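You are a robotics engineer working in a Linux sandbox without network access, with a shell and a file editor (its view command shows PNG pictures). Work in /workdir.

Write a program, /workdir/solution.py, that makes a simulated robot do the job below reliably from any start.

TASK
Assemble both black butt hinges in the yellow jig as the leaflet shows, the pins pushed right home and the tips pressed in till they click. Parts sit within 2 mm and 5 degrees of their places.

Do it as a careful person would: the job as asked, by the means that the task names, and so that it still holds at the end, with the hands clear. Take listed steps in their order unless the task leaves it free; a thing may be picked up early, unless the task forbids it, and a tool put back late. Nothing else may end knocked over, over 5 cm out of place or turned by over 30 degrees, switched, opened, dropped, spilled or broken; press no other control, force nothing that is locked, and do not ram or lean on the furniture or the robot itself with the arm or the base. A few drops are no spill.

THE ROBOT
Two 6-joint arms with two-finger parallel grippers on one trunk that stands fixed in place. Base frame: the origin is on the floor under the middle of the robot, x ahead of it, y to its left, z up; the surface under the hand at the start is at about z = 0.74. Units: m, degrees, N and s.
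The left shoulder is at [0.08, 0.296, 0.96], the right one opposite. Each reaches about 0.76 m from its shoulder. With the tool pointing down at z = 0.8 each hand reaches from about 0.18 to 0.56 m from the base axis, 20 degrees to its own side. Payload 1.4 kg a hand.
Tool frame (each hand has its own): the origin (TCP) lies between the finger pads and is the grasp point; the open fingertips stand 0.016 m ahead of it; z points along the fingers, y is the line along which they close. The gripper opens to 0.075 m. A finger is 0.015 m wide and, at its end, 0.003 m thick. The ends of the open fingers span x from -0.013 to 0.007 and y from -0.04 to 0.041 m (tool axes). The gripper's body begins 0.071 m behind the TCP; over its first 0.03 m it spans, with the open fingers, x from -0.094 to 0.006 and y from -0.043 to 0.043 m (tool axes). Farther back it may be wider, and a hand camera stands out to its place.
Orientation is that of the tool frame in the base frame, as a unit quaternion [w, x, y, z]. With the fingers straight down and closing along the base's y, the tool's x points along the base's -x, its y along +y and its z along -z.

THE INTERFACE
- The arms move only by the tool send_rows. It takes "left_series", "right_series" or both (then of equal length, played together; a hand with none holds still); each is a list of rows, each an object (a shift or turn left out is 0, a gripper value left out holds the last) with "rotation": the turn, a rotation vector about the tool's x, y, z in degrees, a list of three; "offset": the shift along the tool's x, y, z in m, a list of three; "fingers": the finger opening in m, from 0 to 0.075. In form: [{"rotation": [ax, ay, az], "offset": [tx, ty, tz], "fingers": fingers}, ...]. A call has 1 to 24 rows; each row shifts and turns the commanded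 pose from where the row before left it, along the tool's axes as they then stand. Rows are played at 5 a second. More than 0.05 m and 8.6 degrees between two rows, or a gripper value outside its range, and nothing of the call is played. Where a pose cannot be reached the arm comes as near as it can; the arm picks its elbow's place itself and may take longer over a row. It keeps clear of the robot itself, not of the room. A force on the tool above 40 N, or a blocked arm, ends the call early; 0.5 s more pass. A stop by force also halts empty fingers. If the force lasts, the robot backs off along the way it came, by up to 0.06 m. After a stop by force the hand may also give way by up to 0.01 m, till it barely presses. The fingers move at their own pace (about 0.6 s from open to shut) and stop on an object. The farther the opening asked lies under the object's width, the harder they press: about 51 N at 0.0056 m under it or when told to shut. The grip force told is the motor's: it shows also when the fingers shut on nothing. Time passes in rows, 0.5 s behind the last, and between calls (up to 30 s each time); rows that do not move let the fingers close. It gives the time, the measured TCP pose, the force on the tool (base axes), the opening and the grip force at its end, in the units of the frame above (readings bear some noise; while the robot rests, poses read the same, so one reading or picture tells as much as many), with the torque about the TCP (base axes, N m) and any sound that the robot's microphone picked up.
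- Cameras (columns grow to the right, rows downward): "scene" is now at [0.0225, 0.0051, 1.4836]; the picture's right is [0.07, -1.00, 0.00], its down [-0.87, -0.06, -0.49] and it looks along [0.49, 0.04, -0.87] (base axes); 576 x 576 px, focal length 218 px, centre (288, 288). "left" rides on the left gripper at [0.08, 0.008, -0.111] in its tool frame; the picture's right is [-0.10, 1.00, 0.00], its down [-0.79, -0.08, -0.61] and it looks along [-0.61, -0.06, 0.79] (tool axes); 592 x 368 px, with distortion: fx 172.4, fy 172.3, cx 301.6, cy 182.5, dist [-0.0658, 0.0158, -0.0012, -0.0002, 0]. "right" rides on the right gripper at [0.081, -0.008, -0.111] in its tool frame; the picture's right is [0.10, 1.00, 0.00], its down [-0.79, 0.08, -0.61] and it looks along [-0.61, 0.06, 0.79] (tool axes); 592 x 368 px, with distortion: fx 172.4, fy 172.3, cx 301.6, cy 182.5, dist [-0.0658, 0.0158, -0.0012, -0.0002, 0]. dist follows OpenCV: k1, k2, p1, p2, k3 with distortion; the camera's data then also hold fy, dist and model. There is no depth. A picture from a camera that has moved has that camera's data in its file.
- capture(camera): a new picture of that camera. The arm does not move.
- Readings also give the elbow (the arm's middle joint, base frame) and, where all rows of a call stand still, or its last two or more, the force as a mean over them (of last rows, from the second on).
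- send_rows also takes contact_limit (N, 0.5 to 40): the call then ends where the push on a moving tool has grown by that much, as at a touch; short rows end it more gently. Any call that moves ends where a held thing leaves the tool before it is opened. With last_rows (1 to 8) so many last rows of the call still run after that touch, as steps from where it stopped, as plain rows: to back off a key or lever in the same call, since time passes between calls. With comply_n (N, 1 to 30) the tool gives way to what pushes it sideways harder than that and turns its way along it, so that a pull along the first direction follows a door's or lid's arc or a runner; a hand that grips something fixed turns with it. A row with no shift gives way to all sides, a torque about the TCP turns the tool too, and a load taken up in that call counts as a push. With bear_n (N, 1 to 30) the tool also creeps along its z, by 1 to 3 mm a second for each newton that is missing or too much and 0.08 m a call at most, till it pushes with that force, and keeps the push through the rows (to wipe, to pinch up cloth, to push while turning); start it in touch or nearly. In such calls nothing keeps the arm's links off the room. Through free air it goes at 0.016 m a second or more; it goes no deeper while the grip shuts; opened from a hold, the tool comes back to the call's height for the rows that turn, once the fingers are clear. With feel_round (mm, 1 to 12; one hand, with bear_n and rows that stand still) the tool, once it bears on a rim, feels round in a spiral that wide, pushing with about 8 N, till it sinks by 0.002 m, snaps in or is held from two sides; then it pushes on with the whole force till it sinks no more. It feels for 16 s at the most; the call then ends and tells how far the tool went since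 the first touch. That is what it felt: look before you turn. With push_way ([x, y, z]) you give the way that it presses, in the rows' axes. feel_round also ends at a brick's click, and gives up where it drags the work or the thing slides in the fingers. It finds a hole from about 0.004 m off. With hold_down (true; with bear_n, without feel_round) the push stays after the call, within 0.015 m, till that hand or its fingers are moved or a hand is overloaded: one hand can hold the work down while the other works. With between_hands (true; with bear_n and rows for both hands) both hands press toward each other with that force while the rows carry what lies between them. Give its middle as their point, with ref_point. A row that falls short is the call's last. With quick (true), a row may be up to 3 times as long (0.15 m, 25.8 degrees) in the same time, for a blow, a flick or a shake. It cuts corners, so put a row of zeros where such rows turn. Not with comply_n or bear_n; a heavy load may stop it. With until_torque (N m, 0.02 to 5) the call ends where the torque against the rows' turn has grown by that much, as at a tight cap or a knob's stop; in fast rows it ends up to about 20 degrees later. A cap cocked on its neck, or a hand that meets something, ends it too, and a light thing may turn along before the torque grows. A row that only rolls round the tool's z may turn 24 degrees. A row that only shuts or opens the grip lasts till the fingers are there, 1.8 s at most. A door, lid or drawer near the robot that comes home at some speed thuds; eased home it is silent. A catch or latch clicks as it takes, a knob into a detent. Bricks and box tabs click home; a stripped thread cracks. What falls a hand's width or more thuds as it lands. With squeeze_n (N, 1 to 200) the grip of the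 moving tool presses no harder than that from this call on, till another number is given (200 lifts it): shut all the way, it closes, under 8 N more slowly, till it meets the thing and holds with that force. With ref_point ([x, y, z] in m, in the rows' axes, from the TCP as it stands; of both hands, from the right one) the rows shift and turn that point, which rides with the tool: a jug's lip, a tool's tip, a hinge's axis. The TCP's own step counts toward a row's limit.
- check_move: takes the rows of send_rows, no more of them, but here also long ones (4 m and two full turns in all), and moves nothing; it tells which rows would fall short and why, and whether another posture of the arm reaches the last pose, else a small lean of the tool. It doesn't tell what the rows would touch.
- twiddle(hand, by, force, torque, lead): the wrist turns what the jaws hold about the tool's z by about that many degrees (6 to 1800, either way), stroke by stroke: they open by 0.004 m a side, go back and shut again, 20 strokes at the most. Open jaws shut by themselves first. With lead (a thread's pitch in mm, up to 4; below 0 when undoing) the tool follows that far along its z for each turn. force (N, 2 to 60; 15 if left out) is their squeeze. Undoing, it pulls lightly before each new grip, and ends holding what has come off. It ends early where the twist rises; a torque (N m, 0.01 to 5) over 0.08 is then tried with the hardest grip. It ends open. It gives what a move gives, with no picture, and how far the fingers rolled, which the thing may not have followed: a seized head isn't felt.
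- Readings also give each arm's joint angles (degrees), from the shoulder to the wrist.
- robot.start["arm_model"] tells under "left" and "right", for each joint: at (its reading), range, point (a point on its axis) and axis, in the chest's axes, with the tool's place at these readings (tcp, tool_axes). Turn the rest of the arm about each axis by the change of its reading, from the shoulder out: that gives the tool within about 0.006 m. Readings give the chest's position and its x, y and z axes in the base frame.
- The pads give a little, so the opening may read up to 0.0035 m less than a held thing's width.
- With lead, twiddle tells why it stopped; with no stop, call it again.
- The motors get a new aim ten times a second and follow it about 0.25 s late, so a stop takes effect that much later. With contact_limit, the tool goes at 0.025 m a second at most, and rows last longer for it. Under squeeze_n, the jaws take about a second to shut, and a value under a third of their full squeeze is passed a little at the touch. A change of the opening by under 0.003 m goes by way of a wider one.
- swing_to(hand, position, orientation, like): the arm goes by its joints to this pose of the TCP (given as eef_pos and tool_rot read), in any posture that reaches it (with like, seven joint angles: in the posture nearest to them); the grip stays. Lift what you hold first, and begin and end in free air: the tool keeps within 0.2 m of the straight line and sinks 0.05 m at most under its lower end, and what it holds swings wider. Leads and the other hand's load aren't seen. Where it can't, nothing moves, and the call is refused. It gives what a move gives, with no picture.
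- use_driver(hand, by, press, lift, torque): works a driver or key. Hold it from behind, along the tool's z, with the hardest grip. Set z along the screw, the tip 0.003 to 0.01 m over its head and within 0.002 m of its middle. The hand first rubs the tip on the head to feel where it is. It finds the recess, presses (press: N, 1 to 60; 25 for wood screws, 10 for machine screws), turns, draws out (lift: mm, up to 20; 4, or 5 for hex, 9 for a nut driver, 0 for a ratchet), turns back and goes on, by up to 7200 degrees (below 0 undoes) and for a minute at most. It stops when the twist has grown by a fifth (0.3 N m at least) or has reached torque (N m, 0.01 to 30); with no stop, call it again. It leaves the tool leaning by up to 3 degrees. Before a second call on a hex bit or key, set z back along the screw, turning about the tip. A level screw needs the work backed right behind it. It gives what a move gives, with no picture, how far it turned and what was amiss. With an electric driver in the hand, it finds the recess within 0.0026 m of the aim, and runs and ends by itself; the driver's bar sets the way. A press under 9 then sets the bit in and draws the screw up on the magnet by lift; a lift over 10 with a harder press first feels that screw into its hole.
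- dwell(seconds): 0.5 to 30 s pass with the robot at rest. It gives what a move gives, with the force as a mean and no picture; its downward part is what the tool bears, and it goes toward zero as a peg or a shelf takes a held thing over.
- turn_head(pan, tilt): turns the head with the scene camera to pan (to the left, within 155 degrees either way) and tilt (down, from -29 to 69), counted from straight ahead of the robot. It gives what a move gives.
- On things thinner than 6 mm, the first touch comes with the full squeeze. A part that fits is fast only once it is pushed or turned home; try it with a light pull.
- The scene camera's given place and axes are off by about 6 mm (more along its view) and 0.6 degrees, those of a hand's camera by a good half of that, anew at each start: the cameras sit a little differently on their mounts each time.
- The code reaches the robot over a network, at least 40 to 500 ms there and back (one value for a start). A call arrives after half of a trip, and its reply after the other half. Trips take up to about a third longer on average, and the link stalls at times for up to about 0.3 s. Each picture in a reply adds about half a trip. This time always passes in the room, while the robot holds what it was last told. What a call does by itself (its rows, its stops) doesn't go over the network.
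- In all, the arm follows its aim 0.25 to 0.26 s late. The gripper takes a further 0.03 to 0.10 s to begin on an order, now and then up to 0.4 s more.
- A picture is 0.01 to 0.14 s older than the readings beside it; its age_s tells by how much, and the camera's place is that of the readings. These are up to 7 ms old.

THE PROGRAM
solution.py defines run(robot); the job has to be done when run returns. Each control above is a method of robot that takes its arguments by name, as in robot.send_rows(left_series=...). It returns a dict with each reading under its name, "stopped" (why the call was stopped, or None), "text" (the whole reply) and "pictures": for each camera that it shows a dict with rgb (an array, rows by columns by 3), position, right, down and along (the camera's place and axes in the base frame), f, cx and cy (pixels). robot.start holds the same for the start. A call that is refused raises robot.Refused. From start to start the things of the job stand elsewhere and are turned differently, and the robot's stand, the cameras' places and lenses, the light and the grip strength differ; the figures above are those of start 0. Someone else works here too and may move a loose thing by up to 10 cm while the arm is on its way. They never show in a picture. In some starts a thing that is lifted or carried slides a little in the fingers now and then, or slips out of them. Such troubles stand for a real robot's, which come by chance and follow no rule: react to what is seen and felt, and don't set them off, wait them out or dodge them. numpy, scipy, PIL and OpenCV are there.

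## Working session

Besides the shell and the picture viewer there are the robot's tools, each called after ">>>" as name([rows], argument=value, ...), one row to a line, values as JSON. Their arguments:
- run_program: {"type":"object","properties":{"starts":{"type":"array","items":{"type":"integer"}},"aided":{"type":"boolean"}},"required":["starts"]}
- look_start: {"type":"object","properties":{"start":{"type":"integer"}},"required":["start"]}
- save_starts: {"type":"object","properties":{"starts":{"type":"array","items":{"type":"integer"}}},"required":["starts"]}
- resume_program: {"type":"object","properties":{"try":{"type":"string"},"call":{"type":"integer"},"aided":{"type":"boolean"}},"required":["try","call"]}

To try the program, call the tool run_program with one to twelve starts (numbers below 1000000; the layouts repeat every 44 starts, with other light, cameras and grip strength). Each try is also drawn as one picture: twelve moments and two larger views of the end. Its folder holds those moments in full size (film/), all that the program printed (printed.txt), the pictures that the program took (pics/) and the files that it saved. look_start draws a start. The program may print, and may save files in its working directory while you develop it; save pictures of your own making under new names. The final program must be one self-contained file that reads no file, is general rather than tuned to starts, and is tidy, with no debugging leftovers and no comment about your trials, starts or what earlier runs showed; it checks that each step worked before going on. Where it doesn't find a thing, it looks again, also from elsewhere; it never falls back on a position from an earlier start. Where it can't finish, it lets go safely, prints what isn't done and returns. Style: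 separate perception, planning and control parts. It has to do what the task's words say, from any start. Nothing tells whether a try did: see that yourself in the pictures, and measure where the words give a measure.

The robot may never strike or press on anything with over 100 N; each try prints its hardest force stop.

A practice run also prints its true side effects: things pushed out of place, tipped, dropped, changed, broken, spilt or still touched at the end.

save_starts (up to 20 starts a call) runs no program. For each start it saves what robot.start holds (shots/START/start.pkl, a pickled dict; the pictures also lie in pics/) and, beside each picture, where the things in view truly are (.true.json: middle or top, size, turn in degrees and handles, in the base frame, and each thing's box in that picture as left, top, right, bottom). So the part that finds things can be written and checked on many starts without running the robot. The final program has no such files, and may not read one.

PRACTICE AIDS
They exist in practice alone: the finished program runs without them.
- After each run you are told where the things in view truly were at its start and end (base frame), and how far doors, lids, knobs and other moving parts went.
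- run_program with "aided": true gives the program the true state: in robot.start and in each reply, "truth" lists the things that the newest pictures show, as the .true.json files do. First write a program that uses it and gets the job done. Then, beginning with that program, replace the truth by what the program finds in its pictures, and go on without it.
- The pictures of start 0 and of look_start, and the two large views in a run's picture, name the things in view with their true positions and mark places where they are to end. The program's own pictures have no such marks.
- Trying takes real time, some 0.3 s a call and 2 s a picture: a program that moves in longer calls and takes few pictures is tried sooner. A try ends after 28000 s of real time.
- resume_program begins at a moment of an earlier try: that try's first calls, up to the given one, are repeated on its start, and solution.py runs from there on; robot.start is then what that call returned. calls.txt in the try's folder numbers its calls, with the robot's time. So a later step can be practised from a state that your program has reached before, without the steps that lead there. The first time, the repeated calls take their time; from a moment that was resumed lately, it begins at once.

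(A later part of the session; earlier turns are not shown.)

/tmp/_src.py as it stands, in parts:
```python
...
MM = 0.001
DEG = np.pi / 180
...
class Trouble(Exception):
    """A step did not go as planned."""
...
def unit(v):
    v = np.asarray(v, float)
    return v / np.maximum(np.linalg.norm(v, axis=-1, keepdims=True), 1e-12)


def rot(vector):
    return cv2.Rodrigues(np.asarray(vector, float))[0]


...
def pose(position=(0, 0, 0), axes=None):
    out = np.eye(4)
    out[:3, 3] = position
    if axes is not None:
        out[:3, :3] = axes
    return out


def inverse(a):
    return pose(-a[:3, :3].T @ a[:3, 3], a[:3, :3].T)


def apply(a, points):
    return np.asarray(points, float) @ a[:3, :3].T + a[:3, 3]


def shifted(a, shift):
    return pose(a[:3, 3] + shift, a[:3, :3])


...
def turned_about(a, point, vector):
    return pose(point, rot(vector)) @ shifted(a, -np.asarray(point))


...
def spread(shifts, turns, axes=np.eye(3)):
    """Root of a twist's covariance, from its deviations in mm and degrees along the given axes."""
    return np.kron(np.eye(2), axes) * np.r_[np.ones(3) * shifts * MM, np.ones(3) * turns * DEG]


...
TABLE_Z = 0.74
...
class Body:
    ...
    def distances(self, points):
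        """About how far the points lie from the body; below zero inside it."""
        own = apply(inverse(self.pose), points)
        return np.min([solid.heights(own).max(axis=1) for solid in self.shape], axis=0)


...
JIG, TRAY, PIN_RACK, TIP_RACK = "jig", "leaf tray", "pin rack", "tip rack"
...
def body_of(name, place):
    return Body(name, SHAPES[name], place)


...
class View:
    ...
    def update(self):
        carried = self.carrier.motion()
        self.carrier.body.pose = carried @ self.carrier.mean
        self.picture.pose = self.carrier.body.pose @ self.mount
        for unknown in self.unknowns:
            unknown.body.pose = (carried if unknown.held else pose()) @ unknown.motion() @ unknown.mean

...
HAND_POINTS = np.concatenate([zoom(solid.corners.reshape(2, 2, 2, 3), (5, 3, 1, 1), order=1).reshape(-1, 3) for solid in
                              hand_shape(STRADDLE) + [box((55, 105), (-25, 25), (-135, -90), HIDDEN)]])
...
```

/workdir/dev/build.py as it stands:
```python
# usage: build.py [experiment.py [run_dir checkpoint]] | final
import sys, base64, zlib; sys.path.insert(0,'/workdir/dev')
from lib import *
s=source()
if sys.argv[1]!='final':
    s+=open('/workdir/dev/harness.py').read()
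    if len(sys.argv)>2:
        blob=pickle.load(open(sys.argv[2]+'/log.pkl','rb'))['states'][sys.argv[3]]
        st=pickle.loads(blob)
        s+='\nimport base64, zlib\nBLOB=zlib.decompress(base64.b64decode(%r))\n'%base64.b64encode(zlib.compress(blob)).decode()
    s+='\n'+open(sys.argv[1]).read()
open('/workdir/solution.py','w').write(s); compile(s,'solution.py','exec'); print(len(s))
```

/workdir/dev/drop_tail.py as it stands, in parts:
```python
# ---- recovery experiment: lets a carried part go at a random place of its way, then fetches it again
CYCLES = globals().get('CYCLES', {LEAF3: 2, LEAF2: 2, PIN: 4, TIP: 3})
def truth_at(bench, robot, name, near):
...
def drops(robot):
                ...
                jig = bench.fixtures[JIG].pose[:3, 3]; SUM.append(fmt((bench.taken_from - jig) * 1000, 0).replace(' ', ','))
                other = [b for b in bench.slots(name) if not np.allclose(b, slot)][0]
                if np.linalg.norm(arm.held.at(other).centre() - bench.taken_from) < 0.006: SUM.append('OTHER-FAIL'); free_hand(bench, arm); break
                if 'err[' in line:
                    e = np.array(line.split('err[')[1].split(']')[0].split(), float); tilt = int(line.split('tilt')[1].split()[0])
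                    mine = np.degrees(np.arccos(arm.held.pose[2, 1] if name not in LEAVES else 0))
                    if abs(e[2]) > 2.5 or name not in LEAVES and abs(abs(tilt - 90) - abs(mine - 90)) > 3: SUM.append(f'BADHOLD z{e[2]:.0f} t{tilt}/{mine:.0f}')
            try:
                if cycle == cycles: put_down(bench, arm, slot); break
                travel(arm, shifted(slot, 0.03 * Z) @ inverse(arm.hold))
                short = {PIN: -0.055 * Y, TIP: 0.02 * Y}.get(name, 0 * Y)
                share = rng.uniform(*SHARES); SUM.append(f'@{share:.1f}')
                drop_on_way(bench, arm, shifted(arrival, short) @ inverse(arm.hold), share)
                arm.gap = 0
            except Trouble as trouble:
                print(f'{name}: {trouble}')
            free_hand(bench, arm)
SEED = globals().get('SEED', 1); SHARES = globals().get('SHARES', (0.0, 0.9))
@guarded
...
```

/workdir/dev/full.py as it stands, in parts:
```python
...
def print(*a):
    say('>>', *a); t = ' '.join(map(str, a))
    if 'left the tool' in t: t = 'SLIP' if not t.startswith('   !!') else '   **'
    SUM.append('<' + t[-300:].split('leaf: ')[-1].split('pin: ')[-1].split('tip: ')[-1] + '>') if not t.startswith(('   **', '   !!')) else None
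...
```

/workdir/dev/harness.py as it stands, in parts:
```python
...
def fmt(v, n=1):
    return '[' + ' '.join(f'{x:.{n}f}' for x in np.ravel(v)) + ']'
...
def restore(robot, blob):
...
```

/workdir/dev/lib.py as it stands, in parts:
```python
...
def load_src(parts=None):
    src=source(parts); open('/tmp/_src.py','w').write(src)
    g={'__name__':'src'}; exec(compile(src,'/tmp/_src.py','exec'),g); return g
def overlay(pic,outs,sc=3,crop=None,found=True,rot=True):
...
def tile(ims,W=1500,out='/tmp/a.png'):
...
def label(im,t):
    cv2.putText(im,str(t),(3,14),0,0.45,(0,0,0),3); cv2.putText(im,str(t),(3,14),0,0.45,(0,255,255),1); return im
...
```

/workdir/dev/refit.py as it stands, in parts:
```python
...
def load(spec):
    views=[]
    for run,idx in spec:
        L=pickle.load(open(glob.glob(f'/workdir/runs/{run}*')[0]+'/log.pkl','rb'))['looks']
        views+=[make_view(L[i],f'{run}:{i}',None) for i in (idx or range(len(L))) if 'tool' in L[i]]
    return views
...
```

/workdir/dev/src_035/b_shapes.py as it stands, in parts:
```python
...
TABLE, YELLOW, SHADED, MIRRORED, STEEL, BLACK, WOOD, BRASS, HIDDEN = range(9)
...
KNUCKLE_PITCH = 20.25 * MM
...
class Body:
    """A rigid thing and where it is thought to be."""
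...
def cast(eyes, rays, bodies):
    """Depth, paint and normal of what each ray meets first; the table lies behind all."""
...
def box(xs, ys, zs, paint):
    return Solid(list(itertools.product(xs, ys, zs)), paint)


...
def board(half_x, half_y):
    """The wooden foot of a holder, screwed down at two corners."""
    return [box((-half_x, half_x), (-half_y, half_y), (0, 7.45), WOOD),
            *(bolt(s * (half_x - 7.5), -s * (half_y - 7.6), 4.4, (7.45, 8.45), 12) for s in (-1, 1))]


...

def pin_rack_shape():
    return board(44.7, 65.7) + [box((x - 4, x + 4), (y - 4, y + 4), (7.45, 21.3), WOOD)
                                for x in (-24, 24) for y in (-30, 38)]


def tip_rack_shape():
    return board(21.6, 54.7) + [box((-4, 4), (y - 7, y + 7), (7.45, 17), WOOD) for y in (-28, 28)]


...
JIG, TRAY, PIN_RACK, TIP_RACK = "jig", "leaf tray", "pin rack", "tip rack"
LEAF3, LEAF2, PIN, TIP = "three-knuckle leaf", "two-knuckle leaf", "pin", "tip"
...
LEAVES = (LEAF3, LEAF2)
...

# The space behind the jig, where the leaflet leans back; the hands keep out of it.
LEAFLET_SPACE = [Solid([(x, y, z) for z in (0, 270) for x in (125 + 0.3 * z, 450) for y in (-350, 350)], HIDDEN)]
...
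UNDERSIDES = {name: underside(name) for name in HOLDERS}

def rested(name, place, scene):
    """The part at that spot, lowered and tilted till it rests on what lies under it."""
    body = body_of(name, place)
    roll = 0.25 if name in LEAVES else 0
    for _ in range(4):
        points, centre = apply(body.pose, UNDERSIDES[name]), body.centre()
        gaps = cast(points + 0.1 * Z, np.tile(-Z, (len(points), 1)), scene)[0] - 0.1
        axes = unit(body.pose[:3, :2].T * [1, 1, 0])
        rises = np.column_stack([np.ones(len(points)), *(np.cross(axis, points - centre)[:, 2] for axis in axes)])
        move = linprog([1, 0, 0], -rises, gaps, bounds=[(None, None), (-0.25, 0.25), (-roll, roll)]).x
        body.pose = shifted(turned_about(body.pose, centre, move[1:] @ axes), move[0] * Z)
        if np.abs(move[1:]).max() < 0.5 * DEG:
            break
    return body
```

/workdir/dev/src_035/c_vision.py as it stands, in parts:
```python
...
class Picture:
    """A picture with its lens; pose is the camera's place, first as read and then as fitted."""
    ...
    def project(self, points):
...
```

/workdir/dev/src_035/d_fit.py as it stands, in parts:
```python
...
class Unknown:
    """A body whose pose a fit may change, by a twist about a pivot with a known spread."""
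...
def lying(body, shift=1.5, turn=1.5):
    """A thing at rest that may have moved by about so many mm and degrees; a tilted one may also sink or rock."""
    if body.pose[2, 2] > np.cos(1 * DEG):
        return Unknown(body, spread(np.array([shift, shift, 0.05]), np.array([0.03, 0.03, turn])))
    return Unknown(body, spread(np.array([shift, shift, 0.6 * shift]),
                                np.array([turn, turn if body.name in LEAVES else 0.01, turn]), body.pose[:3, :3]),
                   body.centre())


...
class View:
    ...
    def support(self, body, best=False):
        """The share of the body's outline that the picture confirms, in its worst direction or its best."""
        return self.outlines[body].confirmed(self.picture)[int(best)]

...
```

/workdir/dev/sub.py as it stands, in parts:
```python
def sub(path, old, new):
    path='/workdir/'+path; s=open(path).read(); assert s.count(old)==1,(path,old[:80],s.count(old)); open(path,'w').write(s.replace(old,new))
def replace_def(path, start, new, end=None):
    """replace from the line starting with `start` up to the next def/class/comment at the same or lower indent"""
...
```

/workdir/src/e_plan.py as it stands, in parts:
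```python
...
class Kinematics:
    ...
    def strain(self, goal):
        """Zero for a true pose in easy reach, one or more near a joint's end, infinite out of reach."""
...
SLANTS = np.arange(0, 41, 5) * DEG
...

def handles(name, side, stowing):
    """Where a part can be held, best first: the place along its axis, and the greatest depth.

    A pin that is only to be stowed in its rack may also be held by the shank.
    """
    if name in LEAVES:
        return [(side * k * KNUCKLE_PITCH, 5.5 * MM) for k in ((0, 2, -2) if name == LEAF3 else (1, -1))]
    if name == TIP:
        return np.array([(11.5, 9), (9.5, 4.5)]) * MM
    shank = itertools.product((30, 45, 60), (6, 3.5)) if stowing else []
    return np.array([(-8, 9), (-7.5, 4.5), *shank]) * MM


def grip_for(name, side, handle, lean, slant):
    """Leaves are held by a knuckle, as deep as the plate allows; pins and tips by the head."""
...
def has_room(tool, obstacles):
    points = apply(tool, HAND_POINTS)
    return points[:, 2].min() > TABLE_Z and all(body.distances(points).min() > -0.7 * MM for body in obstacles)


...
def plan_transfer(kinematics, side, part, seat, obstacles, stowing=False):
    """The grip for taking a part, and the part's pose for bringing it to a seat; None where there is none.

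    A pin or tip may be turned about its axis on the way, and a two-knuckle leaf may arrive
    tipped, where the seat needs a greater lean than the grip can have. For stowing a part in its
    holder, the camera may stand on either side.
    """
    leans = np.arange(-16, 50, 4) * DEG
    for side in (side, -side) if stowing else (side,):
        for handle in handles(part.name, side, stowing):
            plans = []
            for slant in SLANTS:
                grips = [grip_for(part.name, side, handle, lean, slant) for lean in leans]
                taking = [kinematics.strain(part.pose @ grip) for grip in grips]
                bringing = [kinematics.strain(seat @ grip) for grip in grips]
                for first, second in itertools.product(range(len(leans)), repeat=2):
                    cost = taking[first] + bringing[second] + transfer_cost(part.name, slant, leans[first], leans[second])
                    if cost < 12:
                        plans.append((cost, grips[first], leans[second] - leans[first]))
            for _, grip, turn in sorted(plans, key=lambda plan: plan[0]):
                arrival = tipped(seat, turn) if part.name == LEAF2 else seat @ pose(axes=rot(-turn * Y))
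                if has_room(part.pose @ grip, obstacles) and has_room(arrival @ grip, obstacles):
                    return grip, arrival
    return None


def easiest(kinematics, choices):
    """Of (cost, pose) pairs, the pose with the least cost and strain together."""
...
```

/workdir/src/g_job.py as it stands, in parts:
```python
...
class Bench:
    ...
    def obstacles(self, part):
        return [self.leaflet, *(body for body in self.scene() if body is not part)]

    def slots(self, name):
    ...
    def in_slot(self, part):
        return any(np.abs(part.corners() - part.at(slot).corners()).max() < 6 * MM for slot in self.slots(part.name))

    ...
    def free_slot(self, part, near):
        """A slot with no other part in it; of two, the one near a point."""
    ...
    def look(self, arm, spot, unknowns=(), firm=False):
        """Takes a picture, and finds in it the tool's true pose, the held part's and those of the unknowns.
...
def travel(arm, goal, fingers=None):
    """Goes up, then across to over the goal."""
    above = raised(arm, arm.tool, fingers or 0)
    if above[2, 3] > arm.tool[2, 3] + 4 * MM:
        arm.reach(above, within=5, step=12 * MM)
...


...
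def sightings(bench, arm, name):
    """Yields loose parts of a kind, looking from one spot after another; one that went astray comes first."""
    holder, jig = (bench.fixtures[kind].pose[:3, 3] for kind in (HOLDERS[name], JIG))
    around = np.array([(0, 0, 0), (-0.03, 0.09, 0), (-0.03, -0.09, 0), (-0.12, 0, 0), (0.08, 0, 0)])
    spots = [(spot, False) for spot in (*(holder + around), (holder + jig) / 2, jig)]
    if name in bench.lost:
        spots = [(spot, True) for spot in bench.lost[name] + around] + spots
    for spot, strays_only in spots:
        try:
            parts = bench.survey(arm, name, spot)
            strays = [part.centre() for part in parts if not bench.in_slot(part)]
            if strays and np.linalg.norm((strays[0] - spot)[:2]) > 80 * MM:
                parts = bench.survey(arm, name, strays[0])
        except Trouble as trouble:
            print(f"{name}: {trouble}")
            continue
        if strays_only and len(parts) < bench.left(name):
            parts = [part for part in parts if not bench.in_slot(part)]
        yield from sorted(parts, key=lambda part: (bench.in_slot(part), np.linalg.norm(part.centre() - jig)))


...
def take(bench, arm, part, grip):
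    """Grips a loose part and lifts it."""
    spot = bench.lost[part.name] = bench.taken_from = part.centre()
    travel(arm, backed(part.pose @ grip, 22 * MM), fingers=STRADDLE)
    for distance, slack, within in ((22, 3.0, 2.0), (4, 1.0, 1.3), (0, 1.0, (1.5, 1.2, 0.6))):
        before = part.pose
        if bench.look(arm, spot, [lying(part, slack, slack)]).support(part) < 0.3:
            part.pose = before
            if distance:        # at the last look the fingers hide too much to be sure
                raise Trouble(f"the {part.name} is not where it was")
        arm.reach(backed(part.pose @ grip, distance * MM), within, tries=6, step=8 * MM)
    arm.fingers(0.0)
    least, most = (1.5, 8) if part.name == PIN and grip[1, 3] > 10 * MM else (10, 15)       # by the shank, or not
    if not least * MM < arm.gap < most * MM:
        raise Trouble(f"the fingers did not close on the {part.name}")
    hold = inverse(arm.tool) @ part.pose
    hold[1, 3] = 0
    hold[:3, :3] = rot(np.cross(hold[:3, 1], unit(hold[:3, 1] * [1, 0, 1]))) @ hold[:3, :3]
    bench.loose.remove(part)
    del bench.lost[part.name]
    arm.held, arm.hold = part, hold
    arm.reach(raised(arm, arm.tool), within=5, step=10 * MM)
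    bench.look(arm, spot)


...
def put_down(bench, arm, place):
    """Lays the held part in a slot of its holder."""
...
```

```bash
cd /workdir; show(){ awk -v a="=== $2" -v n=$3 'index($0,a)==1{f=1} f&&c++<n' runs/037_start$1/notes.txt | cut -c1-200; echo; }; show 520 "pin 2" 24; show 521 "pin 1" 8; show 519 "pin 2" 14; cat dev/show.py
```

```text
=== pin 2 c220
L49 c222 survey r surprise[1.3 1.7 0.9 -0.0 -0.4 0.4] sup 0.84/124 0.1s
   see pin [479.5 -408.6 764.3] yaw -0.0 tilt 0.0 True  TRUE[29 -332 24] err[-2.3 -1.2 0.3] tilt90 z[0.756, 0.773] 3.8s
L50 c224 survey r surprise[2.1 0.4 -1.3 0.3 -0.6 -0.1] sup 0.76/473 0.4s
L51 c226 survey r surprise[-0.5 1.2 -0.1 -0.3 -0.6 0.3] sup 0.68/105 0.1s
   see pin [480.3 -409.5 764.3] yaw 0.1 tilt 0.0 True  TRUE[29 -332 24] err[-1.6 -2.2 0.3] tilt90 z[0.756, 0.773] 3.3s
L52 c228 survey r surprise[1.1 -0.8 1.7 -0.2 -0.1 -0.4] sup 0.87/51 0.1s
L53 c230 survey r surprise[1.1 -0.5 1.0 -0.1 -0.2 -0.1] sup 0.88/38 0.1s
   see pin [250.7 -238.4 746.5] yaw -83.9 tilt 2.5 False  TRUE[-183 -177 5] err[-1.6 -1.0 0.7] tilt88 z[0.736, 0.754] 4.0s
   plan (s5 l8>-0) -1 grip [-1.7 -9.3 11.8] strain 0.0 0.0 2.0s
L54 c232 take r surprise[-2.0 0.3 1.3 0.4 -1.6 0.1] sup 0.55/156 0.61/47 moved[1.7 -0.5 0.5 -0.1 1.1 0.6] TRUE[-183 -177 5] err[0.1 -1.1 0.5] tilt88 z[0.736, 0.754] 0.8s
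L55 c234 take r surprise[0.8 0.5 -0.0 -0.1 -0.1 0.3] sup 0.49/126 0.13/54 moved[0.1 -0.3 0.0 0.0 -0.1 0.1] TRUE[-183 -177 5] err[0.2 -1.4 0.5] tilt88 z[0.736, 0.754] 1.1s
>> pin: the pin is not where it was
L56 c239 survey r surprise[2.6 0.7 1.5 0.1 -0.2 0.5] sup 0.62/112 0.4s
L57 c241 survey r surprise[0.4 0.3 1.2 -0.1 -0.3 0.0] sup 0.61/233 0.4s
   see pin [251.5 -238.4 745.6] yaw -83.2 tilt 2.2 False  TRUE[-183 -177 5] err[-0.8 -0.8 -0.1] tilt88 z[0.736, 0.754] 4.5s
   plan (s5 l8>-0) -1 grip [-1.7 -9.3 11.8] strain 0.0 0.0 2.2s
L58 c243 take r surprise[-0.0 0.7 -0.5 0.1 -0.3 0.2] sup 0.51/140 0.79/49 moved[0.3 0.0 0.2 -0.0 0.3 0.1] TRUE[-183 -177 5] err[-0.5 -0.7 -0.0] tilt88 z[0.736, 0.754] 1.1s
L59 c245 take r surprise[1.3 0.2 0.9 -0.0 -0.3 0.0] sup 0.51/124 0.13/54 moved[0.0 -0.1 0.0 0.0 -0.0 0.1] TRUE[-183 -177 5] err[-0.5 -0.8 0.0] tilt88 z[0.736, 0.754] 1.1s
>> pin: the pin is not where it was
L60 c250 survey r surprise[1.0 0.1 0.6 0.0 -0.0 0.4] sup 0.58/102 0.3s
L61 c252 survey r surprise[0.5 0.3 0.4 0.1 -0.3 -0.2] sup 0.63/235 0.4s
   see pin [251.4 -237.9 745.5] yaw -83.3 tilt 2.4 False  TRUE[-183 -177 5] err[-0.9 -0.3 -0.2] tilt88 z[0.736, 0.754] 4.7s
   plan (s5 l8>-0) -1 grip [-1.7 -9.3 11.8] strain 0.0 0.0 2.1s

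=== pin 1 c182
L43 c184 survey r surprise[0.9 1.3 0.1 -0.5 -0.2 -0.1] sup 0.90/139 0.1s
L44 c186 survey r surprise[-1.6 0.6 -0.2 -0.1 -0.7 -0.0] sup 0.89/100 0.1s
   see pin [434.9 -263.5 764.3] yaw -2.0 tilt 0.0 True  TRUE[29 -332 24] err[0.0 0.5 0.3] tilt90 z[0.758, 0.771] 5.8s
   see pin [422.1 -235.6 752.5] yaw 1.6 tilt 2.6 False  TRUE[15 -305 13] err[0.0 1.4 -1.3] tilt87 z[0.741, 0.764] 5.8s
   no plan -1
   no plan -1
>> pin: no grip reaches the one at [ 0.422 -0.236  0.752]

=== pin 2 c241
L54 c243 survey r surprise[1.4 -5.1 -1.1 -0.6 -0.3 0.0] sup 0.66/743 0.7s
L55 c245 survey r surprise[0.8 -1.0 -0.3 -0.5 -0.3 -0.2] sup 0.76/657 0.7s
   see pin [421.5 -214.2 746.0] yaw 0.4 tilt 3.0 False  TRUE[39 -131 9] err[0.6 -0.2 -2.1] tilt93 z[0.737, 0.76] 4.8s
   no plan -1
   plan (s15 l0>-16) -1 grip [0.0 26.6 11.0] strain 0.0 0.1 4.0s
L56 c247 take r surprise[-0.1 -1.9 0.7 -0.0 -0.5 -0.0] sup 0.59/269 0.83/56 moved[-1.8 1.4 -0.5 -1.7 -0.0 0.1] injig[-16.8 -167.7 -26.1 1.3 -0.0 0.7] TRUE[39 -131 9] err[-1.3 1.3 -3.7] tilt93 z[0.737,
L57 c249 take r surprise[0.7 -1.7 1.1 -0.5 -0.1 -0.3] sup 0.67/237 0.87/54 moved[-0.2 0.4 -0.0 -0.1 -0.0 -0.0] injig[-17.0 -167.3 -26.1 1.2 -0.0 0.7] TRUE[39 -131 9] err[-1.5 1.7 -3.8] tilt93 z[0.737,
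L58 c252 take r surprise[0.7 -1.4 0.5 -0.6 0.0 -0.1] sup 0.58/199 0.75/58 moved[0.3 0.3 0.2 0.0 -0.0 0.0] injig[-16.7 -167.0 -25.9 1.3 -0.0 0.7] TRUE[39 -131 9] err[-1.2 2.0 -3.6] tilt93 z[0.737, 0.76
L59 c263 take r surprise[1.0 -0.3 -0.9 0.4 0.0 -0.1] sup 0.65/299 0.80/29 slid[-0.2 0.0 0.2 -0.2 0.0 -0.1] injig[-17.5 -167.4 25.3 1.2 0.2 0.4] TRUE[37 -131 61] err[0.2 1.6 -4.4] tilt92 z[0.79, 0.812]
L60 c266 put_down r surprise[0.7 -0.1 0.6 0.2 -0.1 -0.1] sup 0.87/115 0.79/30 slid[0.0 0.0 0.1 0.0 0.0 0.2] TRUE[-17 -334 64] err[-1.6 6.9 -3.6] tilt91 z[0.794, 0.814] 0.2s
L61 c271 put_down r surprise[0.3 -0.2 -0.1 -0.2 -0.0 0.1] sup 0.83/115 0.78/29 slid[0.0 0.0 0.1 0.0 -0.0 0.1] TRUE[-19 -333 60] err[-2.3 6.5 -3.5] tilt91 z[0.789, 0.81] 0.2s
   feed True c273-277 short -2.0 till 0.5 miss [-0.5 -0.5 -2.0 0.1 0.0 -0.2] F [-0.8 0.2 0.6] lead [-3 4 -1 1 0 -0]
L62 c283 survey r surprise[-0.9 -0.4 -0.5 0.1 0.1 -0.1] sup 0.87/136 0.1s

# usage: show.py run_dir scale looks... [-c x0,y0,x1,y1] [-n]: overlays of fitted looks
import sys; sys.path.insert(0,'/workdir/dev')
from lib import *
globals().update({k:v for k,v in load_src(PARTS[:4]).items() if k[:2]!='__'})
a=sys.argv[1:]; crop=None; bare='-n' in a
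if bare: a.remove('-n')
if '-c' in a: i=a.index('-c'); crop=tuple(map(int,a[i+1].split(','))); a=a[:i]+a[i+2:]
d=glob.glob(f'/workdir/runs/{a[0]}*')[0]
L=pickle.load(open(d+'/log.pkl','rb'))['looks']; ims=[]
for i in map(int,a[2:]):
    r=L[i]; p=Picture(r['shot']); tool=r.get('tool',r['tool0']); p.pose=tool@r['mount']
    scene=[body_of(*b) for b in r.get('scene',r['scene0'])]+[Body('hand',hand_shape(r['gap'],1.),tool)]
    outs=[Outline(p,body_of(*b),scene) for b in r.get('fitted',r['scene0'])]
    for o in outs: o.match(p,2)
    ims.append(label(overlay(p,[] if bare else outs,float(a[1]),crop or ((0,0,592,250) if bare else None)),f"L{i} {r['where']}"))
tile(ims)
```

```bash
cd /workdir; cat > dev/y3.py <<'EOF'
import sys; sys.path.insert(0,'/workdir/dev')
from lib import *
g=load_src(); exec(open('/workdir/dev/harness.py').read(),g); globals().update(g)
log=pickle.load(open('/workdir/runs/037_start516/log.pkl','rb'))
for i in (42,45,48,49):
    r=log['looks'][i]; print(i,r['where'],np.degrees(r['angles']).round(),fmt(r['tool'][:3,3]*1000),r['held'] and np.round(r['held'][1],2))
for c in log['calls'][215:224]: print(c[0],c[1],c[3].get('right_eef_pos'),c[3].get('stopped'))
log=pickle.load(open('/workdir/runs/037_start518/log.pkl','rb'))
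for c in log['calls'][205:219]: print(c[0],c[1],c[3].get('right_eef_pos'),c[3].get('right_finger_gap'),c[3].get('right_finger_force'),c[3].get('right_force'),c[3].get('stopped'))
log=pickle.load(open('/workdir/runs/037_start512/log.pkl','rb'))
print(sorted({round(c[3].get('right_finger_gap',0),4) for c in log['calls'] if c[3].get('right_finger_gap',1)<0.009}))
EOF
python3 dev/y3.py; python3 dev/show.py 037_start520 2.5 54 55 -c 170,20,430,200
```

```text
42 take [ -15.   48.   77.   73.   77. -111.] [432.7 -392.5 806.7] [[-0.09 -0.94 -0.33 -0.01]
 [-0.96 -0.    0.27  0.  ]
 [-0.26  0.34 -0.9   0.01]
 [ 0.    0.    0.    1.  ]]
45 take [  -6.   34.   99.   47.   69. -102.] [453.2 -315.7 812.0] None
48 take [  -5.   33.   99.   48.   68. -102.] [452.0 -307.3 816.3] [[-0.   -0.86 -0.51 -0.  ]
 [-1.    0.    0.    0.  ]
 [-0.    0.51 -0.86  0.02]
 [ 0.    0.    0.    1.  ]]
49 survey [ 3. 46. 65. 66. 91. -5.] [490.1 -273.2 868.3] None
216 send_rows [0.457, -0.314, 0.8184] None
217 capture None None
218 send_rows [0.4589, -0.3138, 0.8178] None
219 send_rows [0.4602, -0.3149, 0.8145] None
220 send_rows [0.4589, -0.3137, 0.8098] None
221 send_rows [0.4583, -0.3144, 0.8044] None
222 send_rows [0.4567, -0.3141, 0.799] None
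223 send_rows [0.4579, -0.3148, 0.794] None
224 send_rows [0.4559, -0.3131, 0.788] None
206 capture None None None None None
207 send_rows [0.3627, -0.238, 0.7591] 0.0221 0.1 [-2.5, -0.3, 4.9] None
208 send_rows [0.363, -0.2376, 0.7592] 0.0223 0.0 [-1.2, -2.1, 8.1] None
209 send_rows [0.3629, -0.2378, 0.759] 0.0223 0.0 [-5.3, -2.0, 9.6] None
210 send_rows [0.363, -0.2378, 0.759] 0.0223 0.1 [-3.5, -1.9, 12.1] None
211 send_rows [0.363, -0.2377, 0.7588] 0.0222 0.1 [-6.4, -2.6, 15.2] None
212 send_rows [0.363, -0.2376, 0.7586] 0.0222 0.0 [-6.1, -2.9, 18.1] None
213 send_rows [0.363, -0.2376, 0.7584] 0.0222 0.1 [-7.9, -1.7, 18.8] None
214 send_rows [0.3634, -0.2375, 0.7584] 0.0192 58.0 [-8.8, -1.9, 19.0] None
215 send_rows [0.3623, -0.2376, 0.7587] 0.0218 0.0 [-7.2, -1.9, 17.9] None
216 send_rows [0.3565, -0.2452, 0.7762] 0.0222 0.1 [0.0, -0.8, -0.4] None
217 send_rows [0.3561, -0.2459, 0.8126] 0.0222 0.0 [0.0, -0.2, -0.1] None
218 send_rows [0.4055, -0.2343, 0.8686] 0.075 0.1 [-1.9, 0.5, -0.7] None
219 capture None None None None None
[0.0047, 0.005]
```

View /tmp/a.png

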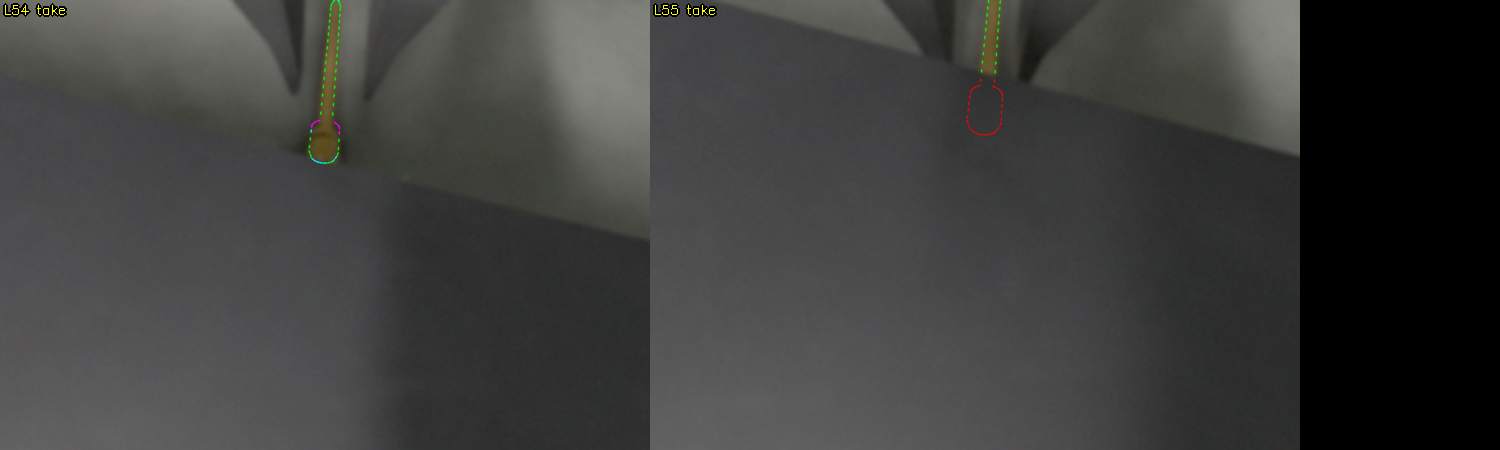

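```bash
cd /workdir; cat > dev/y4.py <<'EOF'
import sys; sys.path.insert(0,'/workdir/dev')
from lib import *
g=load_src(); exec(open('/workdir/dev/harness.py').read(),g); globals().update(g)
def probe(run,li,upto=9):
    log=pickle.load(open(f'/workdir/runs/{run}/log.pkl','rb')); r=log['looks'][li]; arm=r['arm']
    print(run,r['line'][:170]); corr=r['tool']@inverse(r['reading'])
    scene=[body_of(*b) for b in r['scene']]
    for c in log['calls'][r['call']:r['call']+upto:2]:
        q=c[3].get(arm+'_tool_rot')
        if q is None: break
        t=corr@pose(c[3][arm+'_eef_pos'],Rotation.from_quat([*q[1:],q[0]]).as_matrix()); pts=apply(t,HAND_POINTS)
        out=[f'table {(pts[:,2].min()-TABLE_Z)*1000:.1f}']
        for b in scene:
            d=b.distances(pts)
            if d.min()<0.004: out.append(f'{b.name} {d.min()*1000:.1f} at {fmt(apply(inverse(b.pose),pts[d.argmin()])*1000,0)}')
        print('  ',c[0],fmt(c[3][arm+'_force'],0),c[3][arm+'_finger_gap'],*out)
probe('037_start518',47,5)
for run in ('037_start514','037_start520'):
    log=pickle.load(open(f'/workdir/runs/{run}/log.pkl','rb')); N=log['notes']
    for i,l in enumerate(N):
        if "hand's way" in l:
            li=int([x for x in N[:i] if x.startswith('L')][-1].split()[0][1:]); print([x for x in N[:i] if 'plan' in x][-1]); probe(run,li,7); break
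EOF
python3 dev/y4.py; for s in 510 519 520 521 518 514; do grep -h "see tip" runs/037_start$s/notes.txt | grep False | cut -c1-125 | tail -n 4 | awk 'NR==1||NR==4' | sed "s/^/$s/"; done
```

```text
037_start518 L47 c206 take r surprise[0.1 -0.2 0.1 0.0 0.1 0.0] sup 0.83/171 0.94/60 moved[-0.1 0.3 0.1 -0.0 0.0 0.1] TRUE[-31 -255 10] err[-1.0 0.2 -2.2] tilt83 z[0.736, 0.764]
   207 [-2 -0 5] 0.0221 table 2.8 pin rack 0.5 at [-25 64 8]
   209 [-5 -2 10] 0.0223 table 2.8 pin rack 0.3 at [-25 64 8]
   211 [-6 -3 15] 0.0222 table 2.6 pin rack 0.2 at [-24 65 8]
   plan (s30 l0>4) -1 grip [0.0 -11.7 12.3] strain 0.0 0.0 8.1s
037_start514 L52 c222 take r surprise[0.1 -0.8 -0.1 -0.1 -0.4 -0.2] sup 0.65/165 0.77/38 moved[-0.3 0.3 0.1 -0.4 -0.0 0.0] TRUE[8 -250 10] err[-2.4 3.0 -2.1] tilt82 z[0.734, 0.765]
   223 [-0 -2 6] 0.0218 table 21.1 pin rack 2.0 at [20 32 23] pin 1.7 at [-4 67 -0]
   225 [-2 -4 11] 0.0218 table 20.4 pin rack 1.3 at [20 33 22] pin 1.6 at [-4 67 2]
   227 [-4 -5 14] 0.0217 table 19.8 pin rack 1.0 at [20 33 22] pin 1.5 at [-4 67 2]
   229 [-1 0 2] 0.0219 table 22.0 pin rack 3.3 at [18 32 25] pin 1.3 at [-4 65 1]
   plan (s30 l-8>0) 1 grip [1.1 16.6 7.7] strain 0.0 0.0 0.9s
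037_start520 L74 c292 take l surprise[0.7 -0.1 0.6 -0.1 -0.4 0.3] sup 0.87/154 0.92/15 moved[0.0 -0.4 0.0 0.0 -0.0 -0.0] TRUE[-122 192 15] err[1.2 2.4 -0.2] tilt90 z[0.747, 0.762]
   293 [-0 5 8] 0.0221 table 15.6 tip rack 2.0 at [5 -33 19]
   295 [0 8 16] 0.022 table 15.1 tip rack 1.5 at [5 -34 18]
   297 [0 11 26] 0.0221 table 14.3 tip rack 0.7 at [5 -35 18] tip 3.7 at [-8 13 6]
   299 [0 2 3] 0.0222 table 16.6 tip rack 2.9 at [5 -33 20]
510   see tip [469.7 204.5 746.4] yaw -1.8 tilt 0.0 False  TRUE[-91 175 7] err[-2.1 0.2 -0.6] tilt90 z[0.738, 0.756] 2.9s
519   see tip [376.5 29.0 746.4] yaw -94.5 tilt 0.0 False  TRUE[-8 96 7] err[-0.2 -1.3 -0.6] tilt90 z[0.74, 0.753] 6.6s
519   see tip [376.8 29.3 746.4] yaw -94.9 tilt 0.0 False  TRUE[-8 96 7] err[0.1 -0.9 -0.6] tilt90 z[0.74, 0.753] 7.0s
520   see tip [342.5 31.9 746.4] yaw 91.7 tilt 0.0 False  TRUE[-122 192 15] err[15.1 -101.7 -8.6] tilt90 z[0.747, 0.762] 7.2s
520   see tip [330.9 137.5 754.8] yaw -3.9 tilt 0.0 False  TRUE[-122 192 15] err[1.2 1.5 -0.2] tilt90 z[0.747, 0.762] 5.4s
521   see tip [344.1 254.3 753.8] yaw -2.2 tilt 0.0 False  TRUE[-65 166 14] err[0.8 0.3 -0.2] tilt89 z[0.745, 0.764] 5.5s
521   see tip [322.2 271.2 746.4] yaw -6.4 tilt 0.0 False  TRUE[-87 183 7] err[0.6 0.1 -0.6] tilt90 z[0.737, 0.756] 5.1s
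518   see tip [288.1 221.4 755.0] yaw 12.3 tilt 61.1 False  TRUE[-119 184 14] err[-0.2 3.4 -1.2] tilt89 z[0.745, 0.764] 6.1s
514   see tip [324.0 216.1 755.4] yaw 11.3 tilt 55.4 False  TRUE[-118 184 14] err[0.3 1.7 -0.6] tilt89 z[0.745, 0.764] 7.0s
```

```bash
cd /workdir; sed -n 1,75p src/c_vision.py; cat > dev/y5.py <<'EOF'
import sys; sys.path.insert(0,'/workdir/dev')
from lib import *
g=load_src(); exec(open('/workdir/dev/harness.py').read(),g); globals().update(g)
log=pickle.load(open('/workdir/runs/037_start518/log.pkl','rb')); ims=[]
for i,r in list(enumerate(log['looks']))[-16:]:
    if r['where']!='survey' or 'tool' not in r: continue
    p=Picture(r['shot']); p.pose=r['tool']@r['mount']; jig=dict(r['scene'])[JIG]
    px=p.project(apply(jig,np.array([-67,72,15])*MM)); x,y=np.round(px).astype(int)
    if 40<x<550 and 40<y<330 and len(ims)<6:
        ims.append(label(overlay(p,[],3,(x-40,y-40,x+40,y+40)),i))
tile(ims,W=1440)
EOF
python3 dev/y5.py
```

```text
# ======================================================================================
# Perception: pictures, and the edges of the known shapes in them
# ======================================================================================

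# Lightness and warmth of each paint, against the table's.
PAINT_LOOK = np.array([(0, 0), (0.03, 0.66), (-0.07, 0.73), (-0.02, 0.48), (0.04, 0.02), (-0.15, -0.03), (0, 0.33),
                       (0.06, 0.6), (0, 0)])
YELLOWNESS = (0.5, 0.5, -1)     # weights of red, green and blue
EDGE_BIAS = 0.15                # pixels by which blur and gleam may shift a whole edge


class Picture:
    """A picture with its lens; pose is the camera's place, first as read and then as fitted."""

    def __init__(self, shot):
        self.focal = np.array([shot["f"], shot.get("fy", shot["f"])], float)
        self.centre = np.array([shot["cx"], shot["cy"]], float) - 0.5
        self.dist = np.array(shot.get("dist", np.zeros(5)), float)
        axes = Rotation.from_matrix(np.column_stack([shot["right"], shot["down"], shot["along"]])).as_matrix()
        self.pose = pose(shot["position"], axes)
        self.rgb = balance(np.asarray(shot["rgb"], np.float32))
        self.size = np.array(self.rgb.shape[1::-1])
        self.look = appearance(cv2.GaussianBlur(self.rgb, (0, 0), 0.6))

    def project(self, points):
        local = (points - self.pose[:3, 3]) @ self.pose[:3, :3]
        flat = np.clip(local[..., :2] / np.maximum(local[..., 2:], 1e-3), -3, 3)
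        x, y = flat[..., 0], flat[..., 1]
        k1, k2, p1, p2, k3 = self.dist
        r2 = x * x + y * y
        radial = 1 + r2 * (k1 + r2 * (k2 + r2 * k3))
        bent = np.stack([x * radial + 2 * p1 * x * y + p2 * (r2 + 2 * x * x),
                         y * radial + 2 * p2 * x * y + p1 * (r2 + 2 * y * y)], -1)
        return bent * self.focal + self.centre

    def rays(self, pixels):
        flat = (np.asarray(pixels, float).reshape(-1, 1, 2) - self.centre) / self.focal
        if len(flat):
            flat = cv2.undistortPointsIter(flat, np.eye(3), self.dist, None, None, (cv2.TERM_CRITERIA_COUNT, 12, 0))
        return unit(np.c_[flat[:, 0], np.ones(len(flat))]) @ self.pose[:3, :3].T

    def on_level(self, pixels, height):
        rays, eye = self.rays(pixels), self.pose[:3, 3]
        return eye + rays * ((height - eye[2]) / np.minimum(rays[:, 2], -1e-3))[:, None]

    def shows(self, pixels, margin=3):
        return np.all((pixels > margin) & (pixels < self.size - 1 - margin), axis=-1)


def balance(rgb):
    """Takes out the colour cast; most of what the cameras see is grey."""
    pixels = rgb[::4, ::4].reshape(-1, 3) + 1
    light = pixels.max(axis=1)
    pixels = pixels[(light >= min(40, np.median(light))) & (light <= max(235, np.median(light)))]
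    tints = pixels / pixels.mean(axis=1, keepdims=True)
    grey = np.median(tints, axis=0)
    for _ in range(2):
        off = np.abs(tints / grey - 1).max(axis=1)
        grey = np.median(tints[off <= max(0.2, off.min())], axis=0)
    return rgb / grey


def appearance(rgb):
    """Lightness and warmth (yellow against blue) of each pixel; warmth hardly changes in shadow."""
    warm = (0.65 * rgb[..., 0] + 0.35 * rgb[..., 1]) + 8
    return np.stack([0.25 * np.log(warm), 1 - (rgb[..., 2] + 8) / warm], -1).astype(np.float32)


def sample(image, pixels):
    pixels = pixels.astype(np.float32)
    return cv2.remap(image, pixels[..., 0], pixels[..., 1], cv2.INTER_CUBIC, borderMode=cv2.BORDER_REPLICATE)
```

View /tmp/a.png

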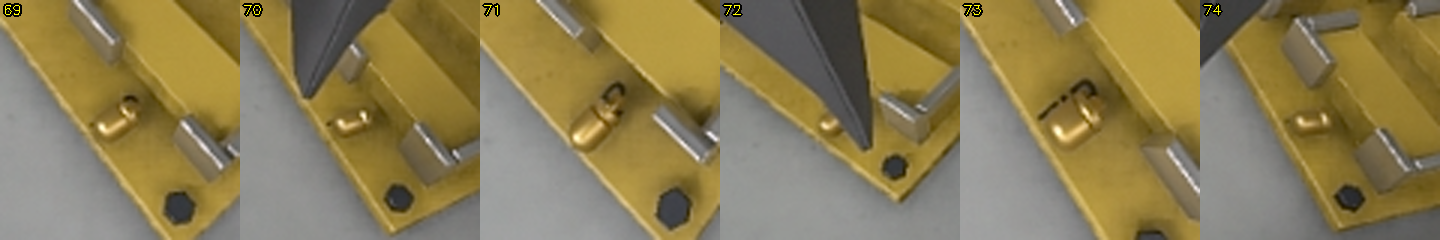

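```bash
cd /workdir; cat > /tmp/ed.py <<'EOF'
import sys; sys.path.insert(0,'/workdir/dev')
from sub import *
f='src/b_shapes.py'
replace_def(f,'def pin_rack_shape(','''
def post(x, y, half_length, top, margin):
    return box((x - 4 - margin, x + 4 + margin), (y - half_length - margin, y + half_length + margin),
               (7.45, top + margin), WOOD)


def pin_rack_shape(margin=0.0):
    return board(44.7, 65.7) + [post(x, y, 4, 21.3, margin) for x in (-24, 24) for y in (-30, 38)]
''')
replace_def(f,'def tip_rack_shape(','''
def tip_rack_shape(margin=0.0):
    return board(21.6, 54.7) + [post(0, y, 7, 17, margin) for y in (-28, 28)]
''')
sub(f,'''# The space behind the jig''','''# The racks with some space around their posts, for reaching in beside them.
RACK_SPACES = {PIN_RACK: pin_rack_shape(2.5), TIP_RACK: tip_rack_shape(2.5)}

# The space behind the jig''')
replace_def(f,'def rested(','''
def rested(name, place, scene):
    """The part at that spot, lowered and tilted till it rests on what lies under it.

    A pin or tip is taken to tip over an edge only where its centre lies well beyond it.
    """
    body = body_of(name, place)
    roll, poise = (0.25, 0) if name in LEAVES else (0, 2.5 * MM)
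    for _ in range(4):
        points, centre = apply(body.pose, UNDERSIDES[name]), body.centre()
        gaps = cast(points + 0.1 * Z, np.tile(-Z, (len(points), 1)), scene)[0] - 0.1
        axes = np.kron([[1], [-1]], unit(body.pose[:3, :2].T * [1, 1, 0]))
        rises = np.column_stack([np.ones(len(points)), *(np.cross(axis, points - centre)[:, 2] for axis in axes)])
        move = linprog([1] + 4 * [poise], -rises, gaps, bounds=[(None, None)] + 2 * [(0, 0.25), (0, roll)]).x
        turn = move[1:] @ axes
        body.pose = shifted(turned_about(body.pose, centre, turn), move[0] * Z)
        if np.linalg.norm(turn) < 0.5 * DEG:
            break
    return body
''')
f='src/d_fit.py'
sub(f,'''    return Unknown(body, spread(np.array([shift, shift, 0.6 * shift]),
                                np.array([turn, turn if body.name in LEAVES else 0.01, turn]), body.pose[:3, :3]),
                   body.centre())
''','''    sink, roll = (0.6 * shift, turn) if body.name in LEAVES else (0.15 * shift, 0.01)
    root = spread(np.array([shift, shift, sink]), np.array([turn, roll, turn]), body.pose[:3, :3])
    return Unknown(body, root, body.centre())
''')
f='src/e_plan.py'
replace_def(f,'def handles(','''
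def handles(name, side, stowing):
    """Where a part can be held, best first: the place along its axis, and the greatest depth.

    A pin or tip that is only to be stowed in its rack may also be held less deep, or by the shank.
    """
    if name in LEAVES:
        return [(side * k * KNUCKLE_PITCH, 5.5 * MM) for k in ((0, 2, -2) if name == LEAF3 else (1, -1))]
    if name == TIP:
        firm, slight = [(11.5, 9), (9.5, 4.5)], [(7, 2.5), (7, 0.5)]
    else:
        firm, slight = [(-8, 9), (-7.5, 4.5)], [(30, 6), (30, 3), (45, 3), (-7, 2.5), (60, 2.5), (-7, 0.5)]
    return np.array(firm + slight if stowing else firm) * MM
''')
sub(f,'''            for slant in SLANTS:
                grips = [grip_for(part.name, side, handle, lean, slant) for lean in leans]
                taking = [kinematics.strain(part.pose @ grip) for grip in grips]
                bringing = [kinematics.strain(seat @ grip) for grip in grips]
''','''            for slant in SLANTS if handle[1] > 4 * MM else SLANTS[:3]:
                grips = [grip_for(part.name, side, handle, lean, slant) for lean in leans]
                taking = [kinematics.strain(tool) if has_room(tool, obstacles) else np.inf for tool in part.pose @ grips]
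                bringing = [kinematics.strain(tool) for tool in seat @ grips]
''')
sub(f,'if has_room(part.pose @ grip, obstacles) and has_room(arrival @ grip, obstacles):','if has_room(arrival @ grip, obstacles):')
f='src/g_job.py'
sub(f,'''        return [self.leaflet, *(body for body in self.scene() if body is not part)]
''','''        spaces = [] if self.in_slot(part) else [Body(name, shape, self.fixtures[name].pose)
                                                for name, shape in RACK_SPACES.items()]
        return [self.leaflet, *spaces, *(body for body in self.scene() if body is not part)]
''')
sub(f,'''        yield from sorted(parts, key=lambda part: (bench.in_slot(part), np.linalg.norm(part.centre() - jig)))
''','''        yield from sorted(parts, key=lambda part: bench.in_slot(part) * np.linalg.norm(part.centre() - jig))
''')
sub(f,'''        if bench.look(arm, spot, [lying(part, slack, slack)]).support(part) < 0.3:
            part.pose = before
            if distance:        # at the last look the fingers hide too much to be sure
                raise Trouble(f"the {part.name} is not where it was")
''','''        view = bench.look(arm, spot, [lying(part, slack, slack)])
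        if view.support(part) < 0.3:
            part.pose = before
            if distance and view.support(part, best=distance < 10) < 0.3:       # close by, the hand may hide much of it
                raise Trouble(f"the {part.name} is not where it was")
''')
f='dev/drop_tail.py'
sub(f,'''            try:
                if cycle == cycles: put_down(bench, arm, slot); break
                travel(arm, shifted(slot, 0.03 * Z) @ inverse(arm.hold))
''','''            try:
                rolls = [0] if name in LEAVES else np.arange(-40, 41, 8) * DEG
                back = easiest(arm.kinematics, [(r * r, slot @ pose(axes=rot(r * Y)) @ inverse(arm.hold)) for r in rolls]) @ arm.hold
                if cycle == cycles: put_down(bench, arm, back); break
                travel(arm, shifted(back, 0.03 * Z) @ inverse(arm.hold))
''')
sub(f,"{LEAF3: 2, LEAF2: 2, PIN: 4, TIP: 3}","{PIN: 6, TIP: 6}")
sub(f,"(0.0, 0.9)","(0.0, 0.7)")
EOF
python3 /tmp/ed.py
cat > dev/y6.py <<'EOF'
import sys; sys.path.insert(0,'/workdir/dev')
from lib import *
g=load_src(); exec(open('/workdir/dev/harness.py').read(),g); globals().update(g)
def case(run,name,near):
    log=pickle.load(open(f'/workdir/runs/{run}/log.pkl','rb'))
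    bench,hands=restore(None,list(log['states'].values())[-1]); arm=hands.right if name==PIN else hands.left
    for r in log['looks']:
        ps=[p for n,p in r['scene0'] if n==name and np.linalg.norm(body_of(n,p).centre()*1000-near)<5]
        if ps: break
    else: print(run,'none'); return
    bench.loose=[body_of(n,p) for n,p in r['scene0'] if n==name]; part=[b for b in bench.loose if b.pose is ps[0]][0]
    for stow in (False,True):
        t0=time.time(); seat=bench.free_slot(part,part.centre()) if stow else bench.hinges[1].place@pose((0,0.05*(1 if name==TIP else -1),0))
        plan=plan_transfer(arm.kinematics,arm.side,part,seat,bench.obstacles(part),stowing=stow)
        z=plan and plan[0][:3,2]
        print(run,name,stow,plan and (fmt(plan[0][:3,3]*1000),f's{np.arcsin(z[1])/DEG:.0f} l{np.arctan2(z[0],-z[2])/DEG:.0f}'),f'{time.time()-t0:.1f}s')
        if plan: break
case('037_start510',TIP,(470,204.5,746)); case('037_start519',TIP,(376.5,29,746)); case('037_start521',TIP,(322.5,271,746)); case('037_start520',TIP,(332,140,755))
case('037_start521',PIN,(422,-236,752)); case('037_start518',PIN,(371,-242,751)); case('036_start2093',PIN,(569,-339,751))
EOF
python3 dev/y6.py
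```

```text
037_start510 tip False None 0.9s
037_start510 tip True ('[-3.9 7.1 13.7]', 's-10 l16') 1.3s
037_start519 none
037_start521 tip False None 1.3s
037_start521 tip True ('[-3.7 7.3 13.0]', 's0 l16') 1.6s
037_start520 tip False ('[0.0 13.7 12.3]', 's-30 l0') 2.1s
037_start521 pin False None 0.8s
037_start521 pin True None 5.1s
037_start518 pin False None 1.6s
037_start518 pin True ('[-2.3 25.7 10.8]', 's25 l12') 1.8s
036_start2093 pin False None 1.0s
036_start2093 pin True ('[-1.5 26.0 10.9]', 's20 l8') 2.4s
```

```bash
cd /workdir; cat dev/full.py dev/drop_tail.py > /tmp/drop.py; python3 dev/build.py /tmp/drop.py
```

```text
109500
```

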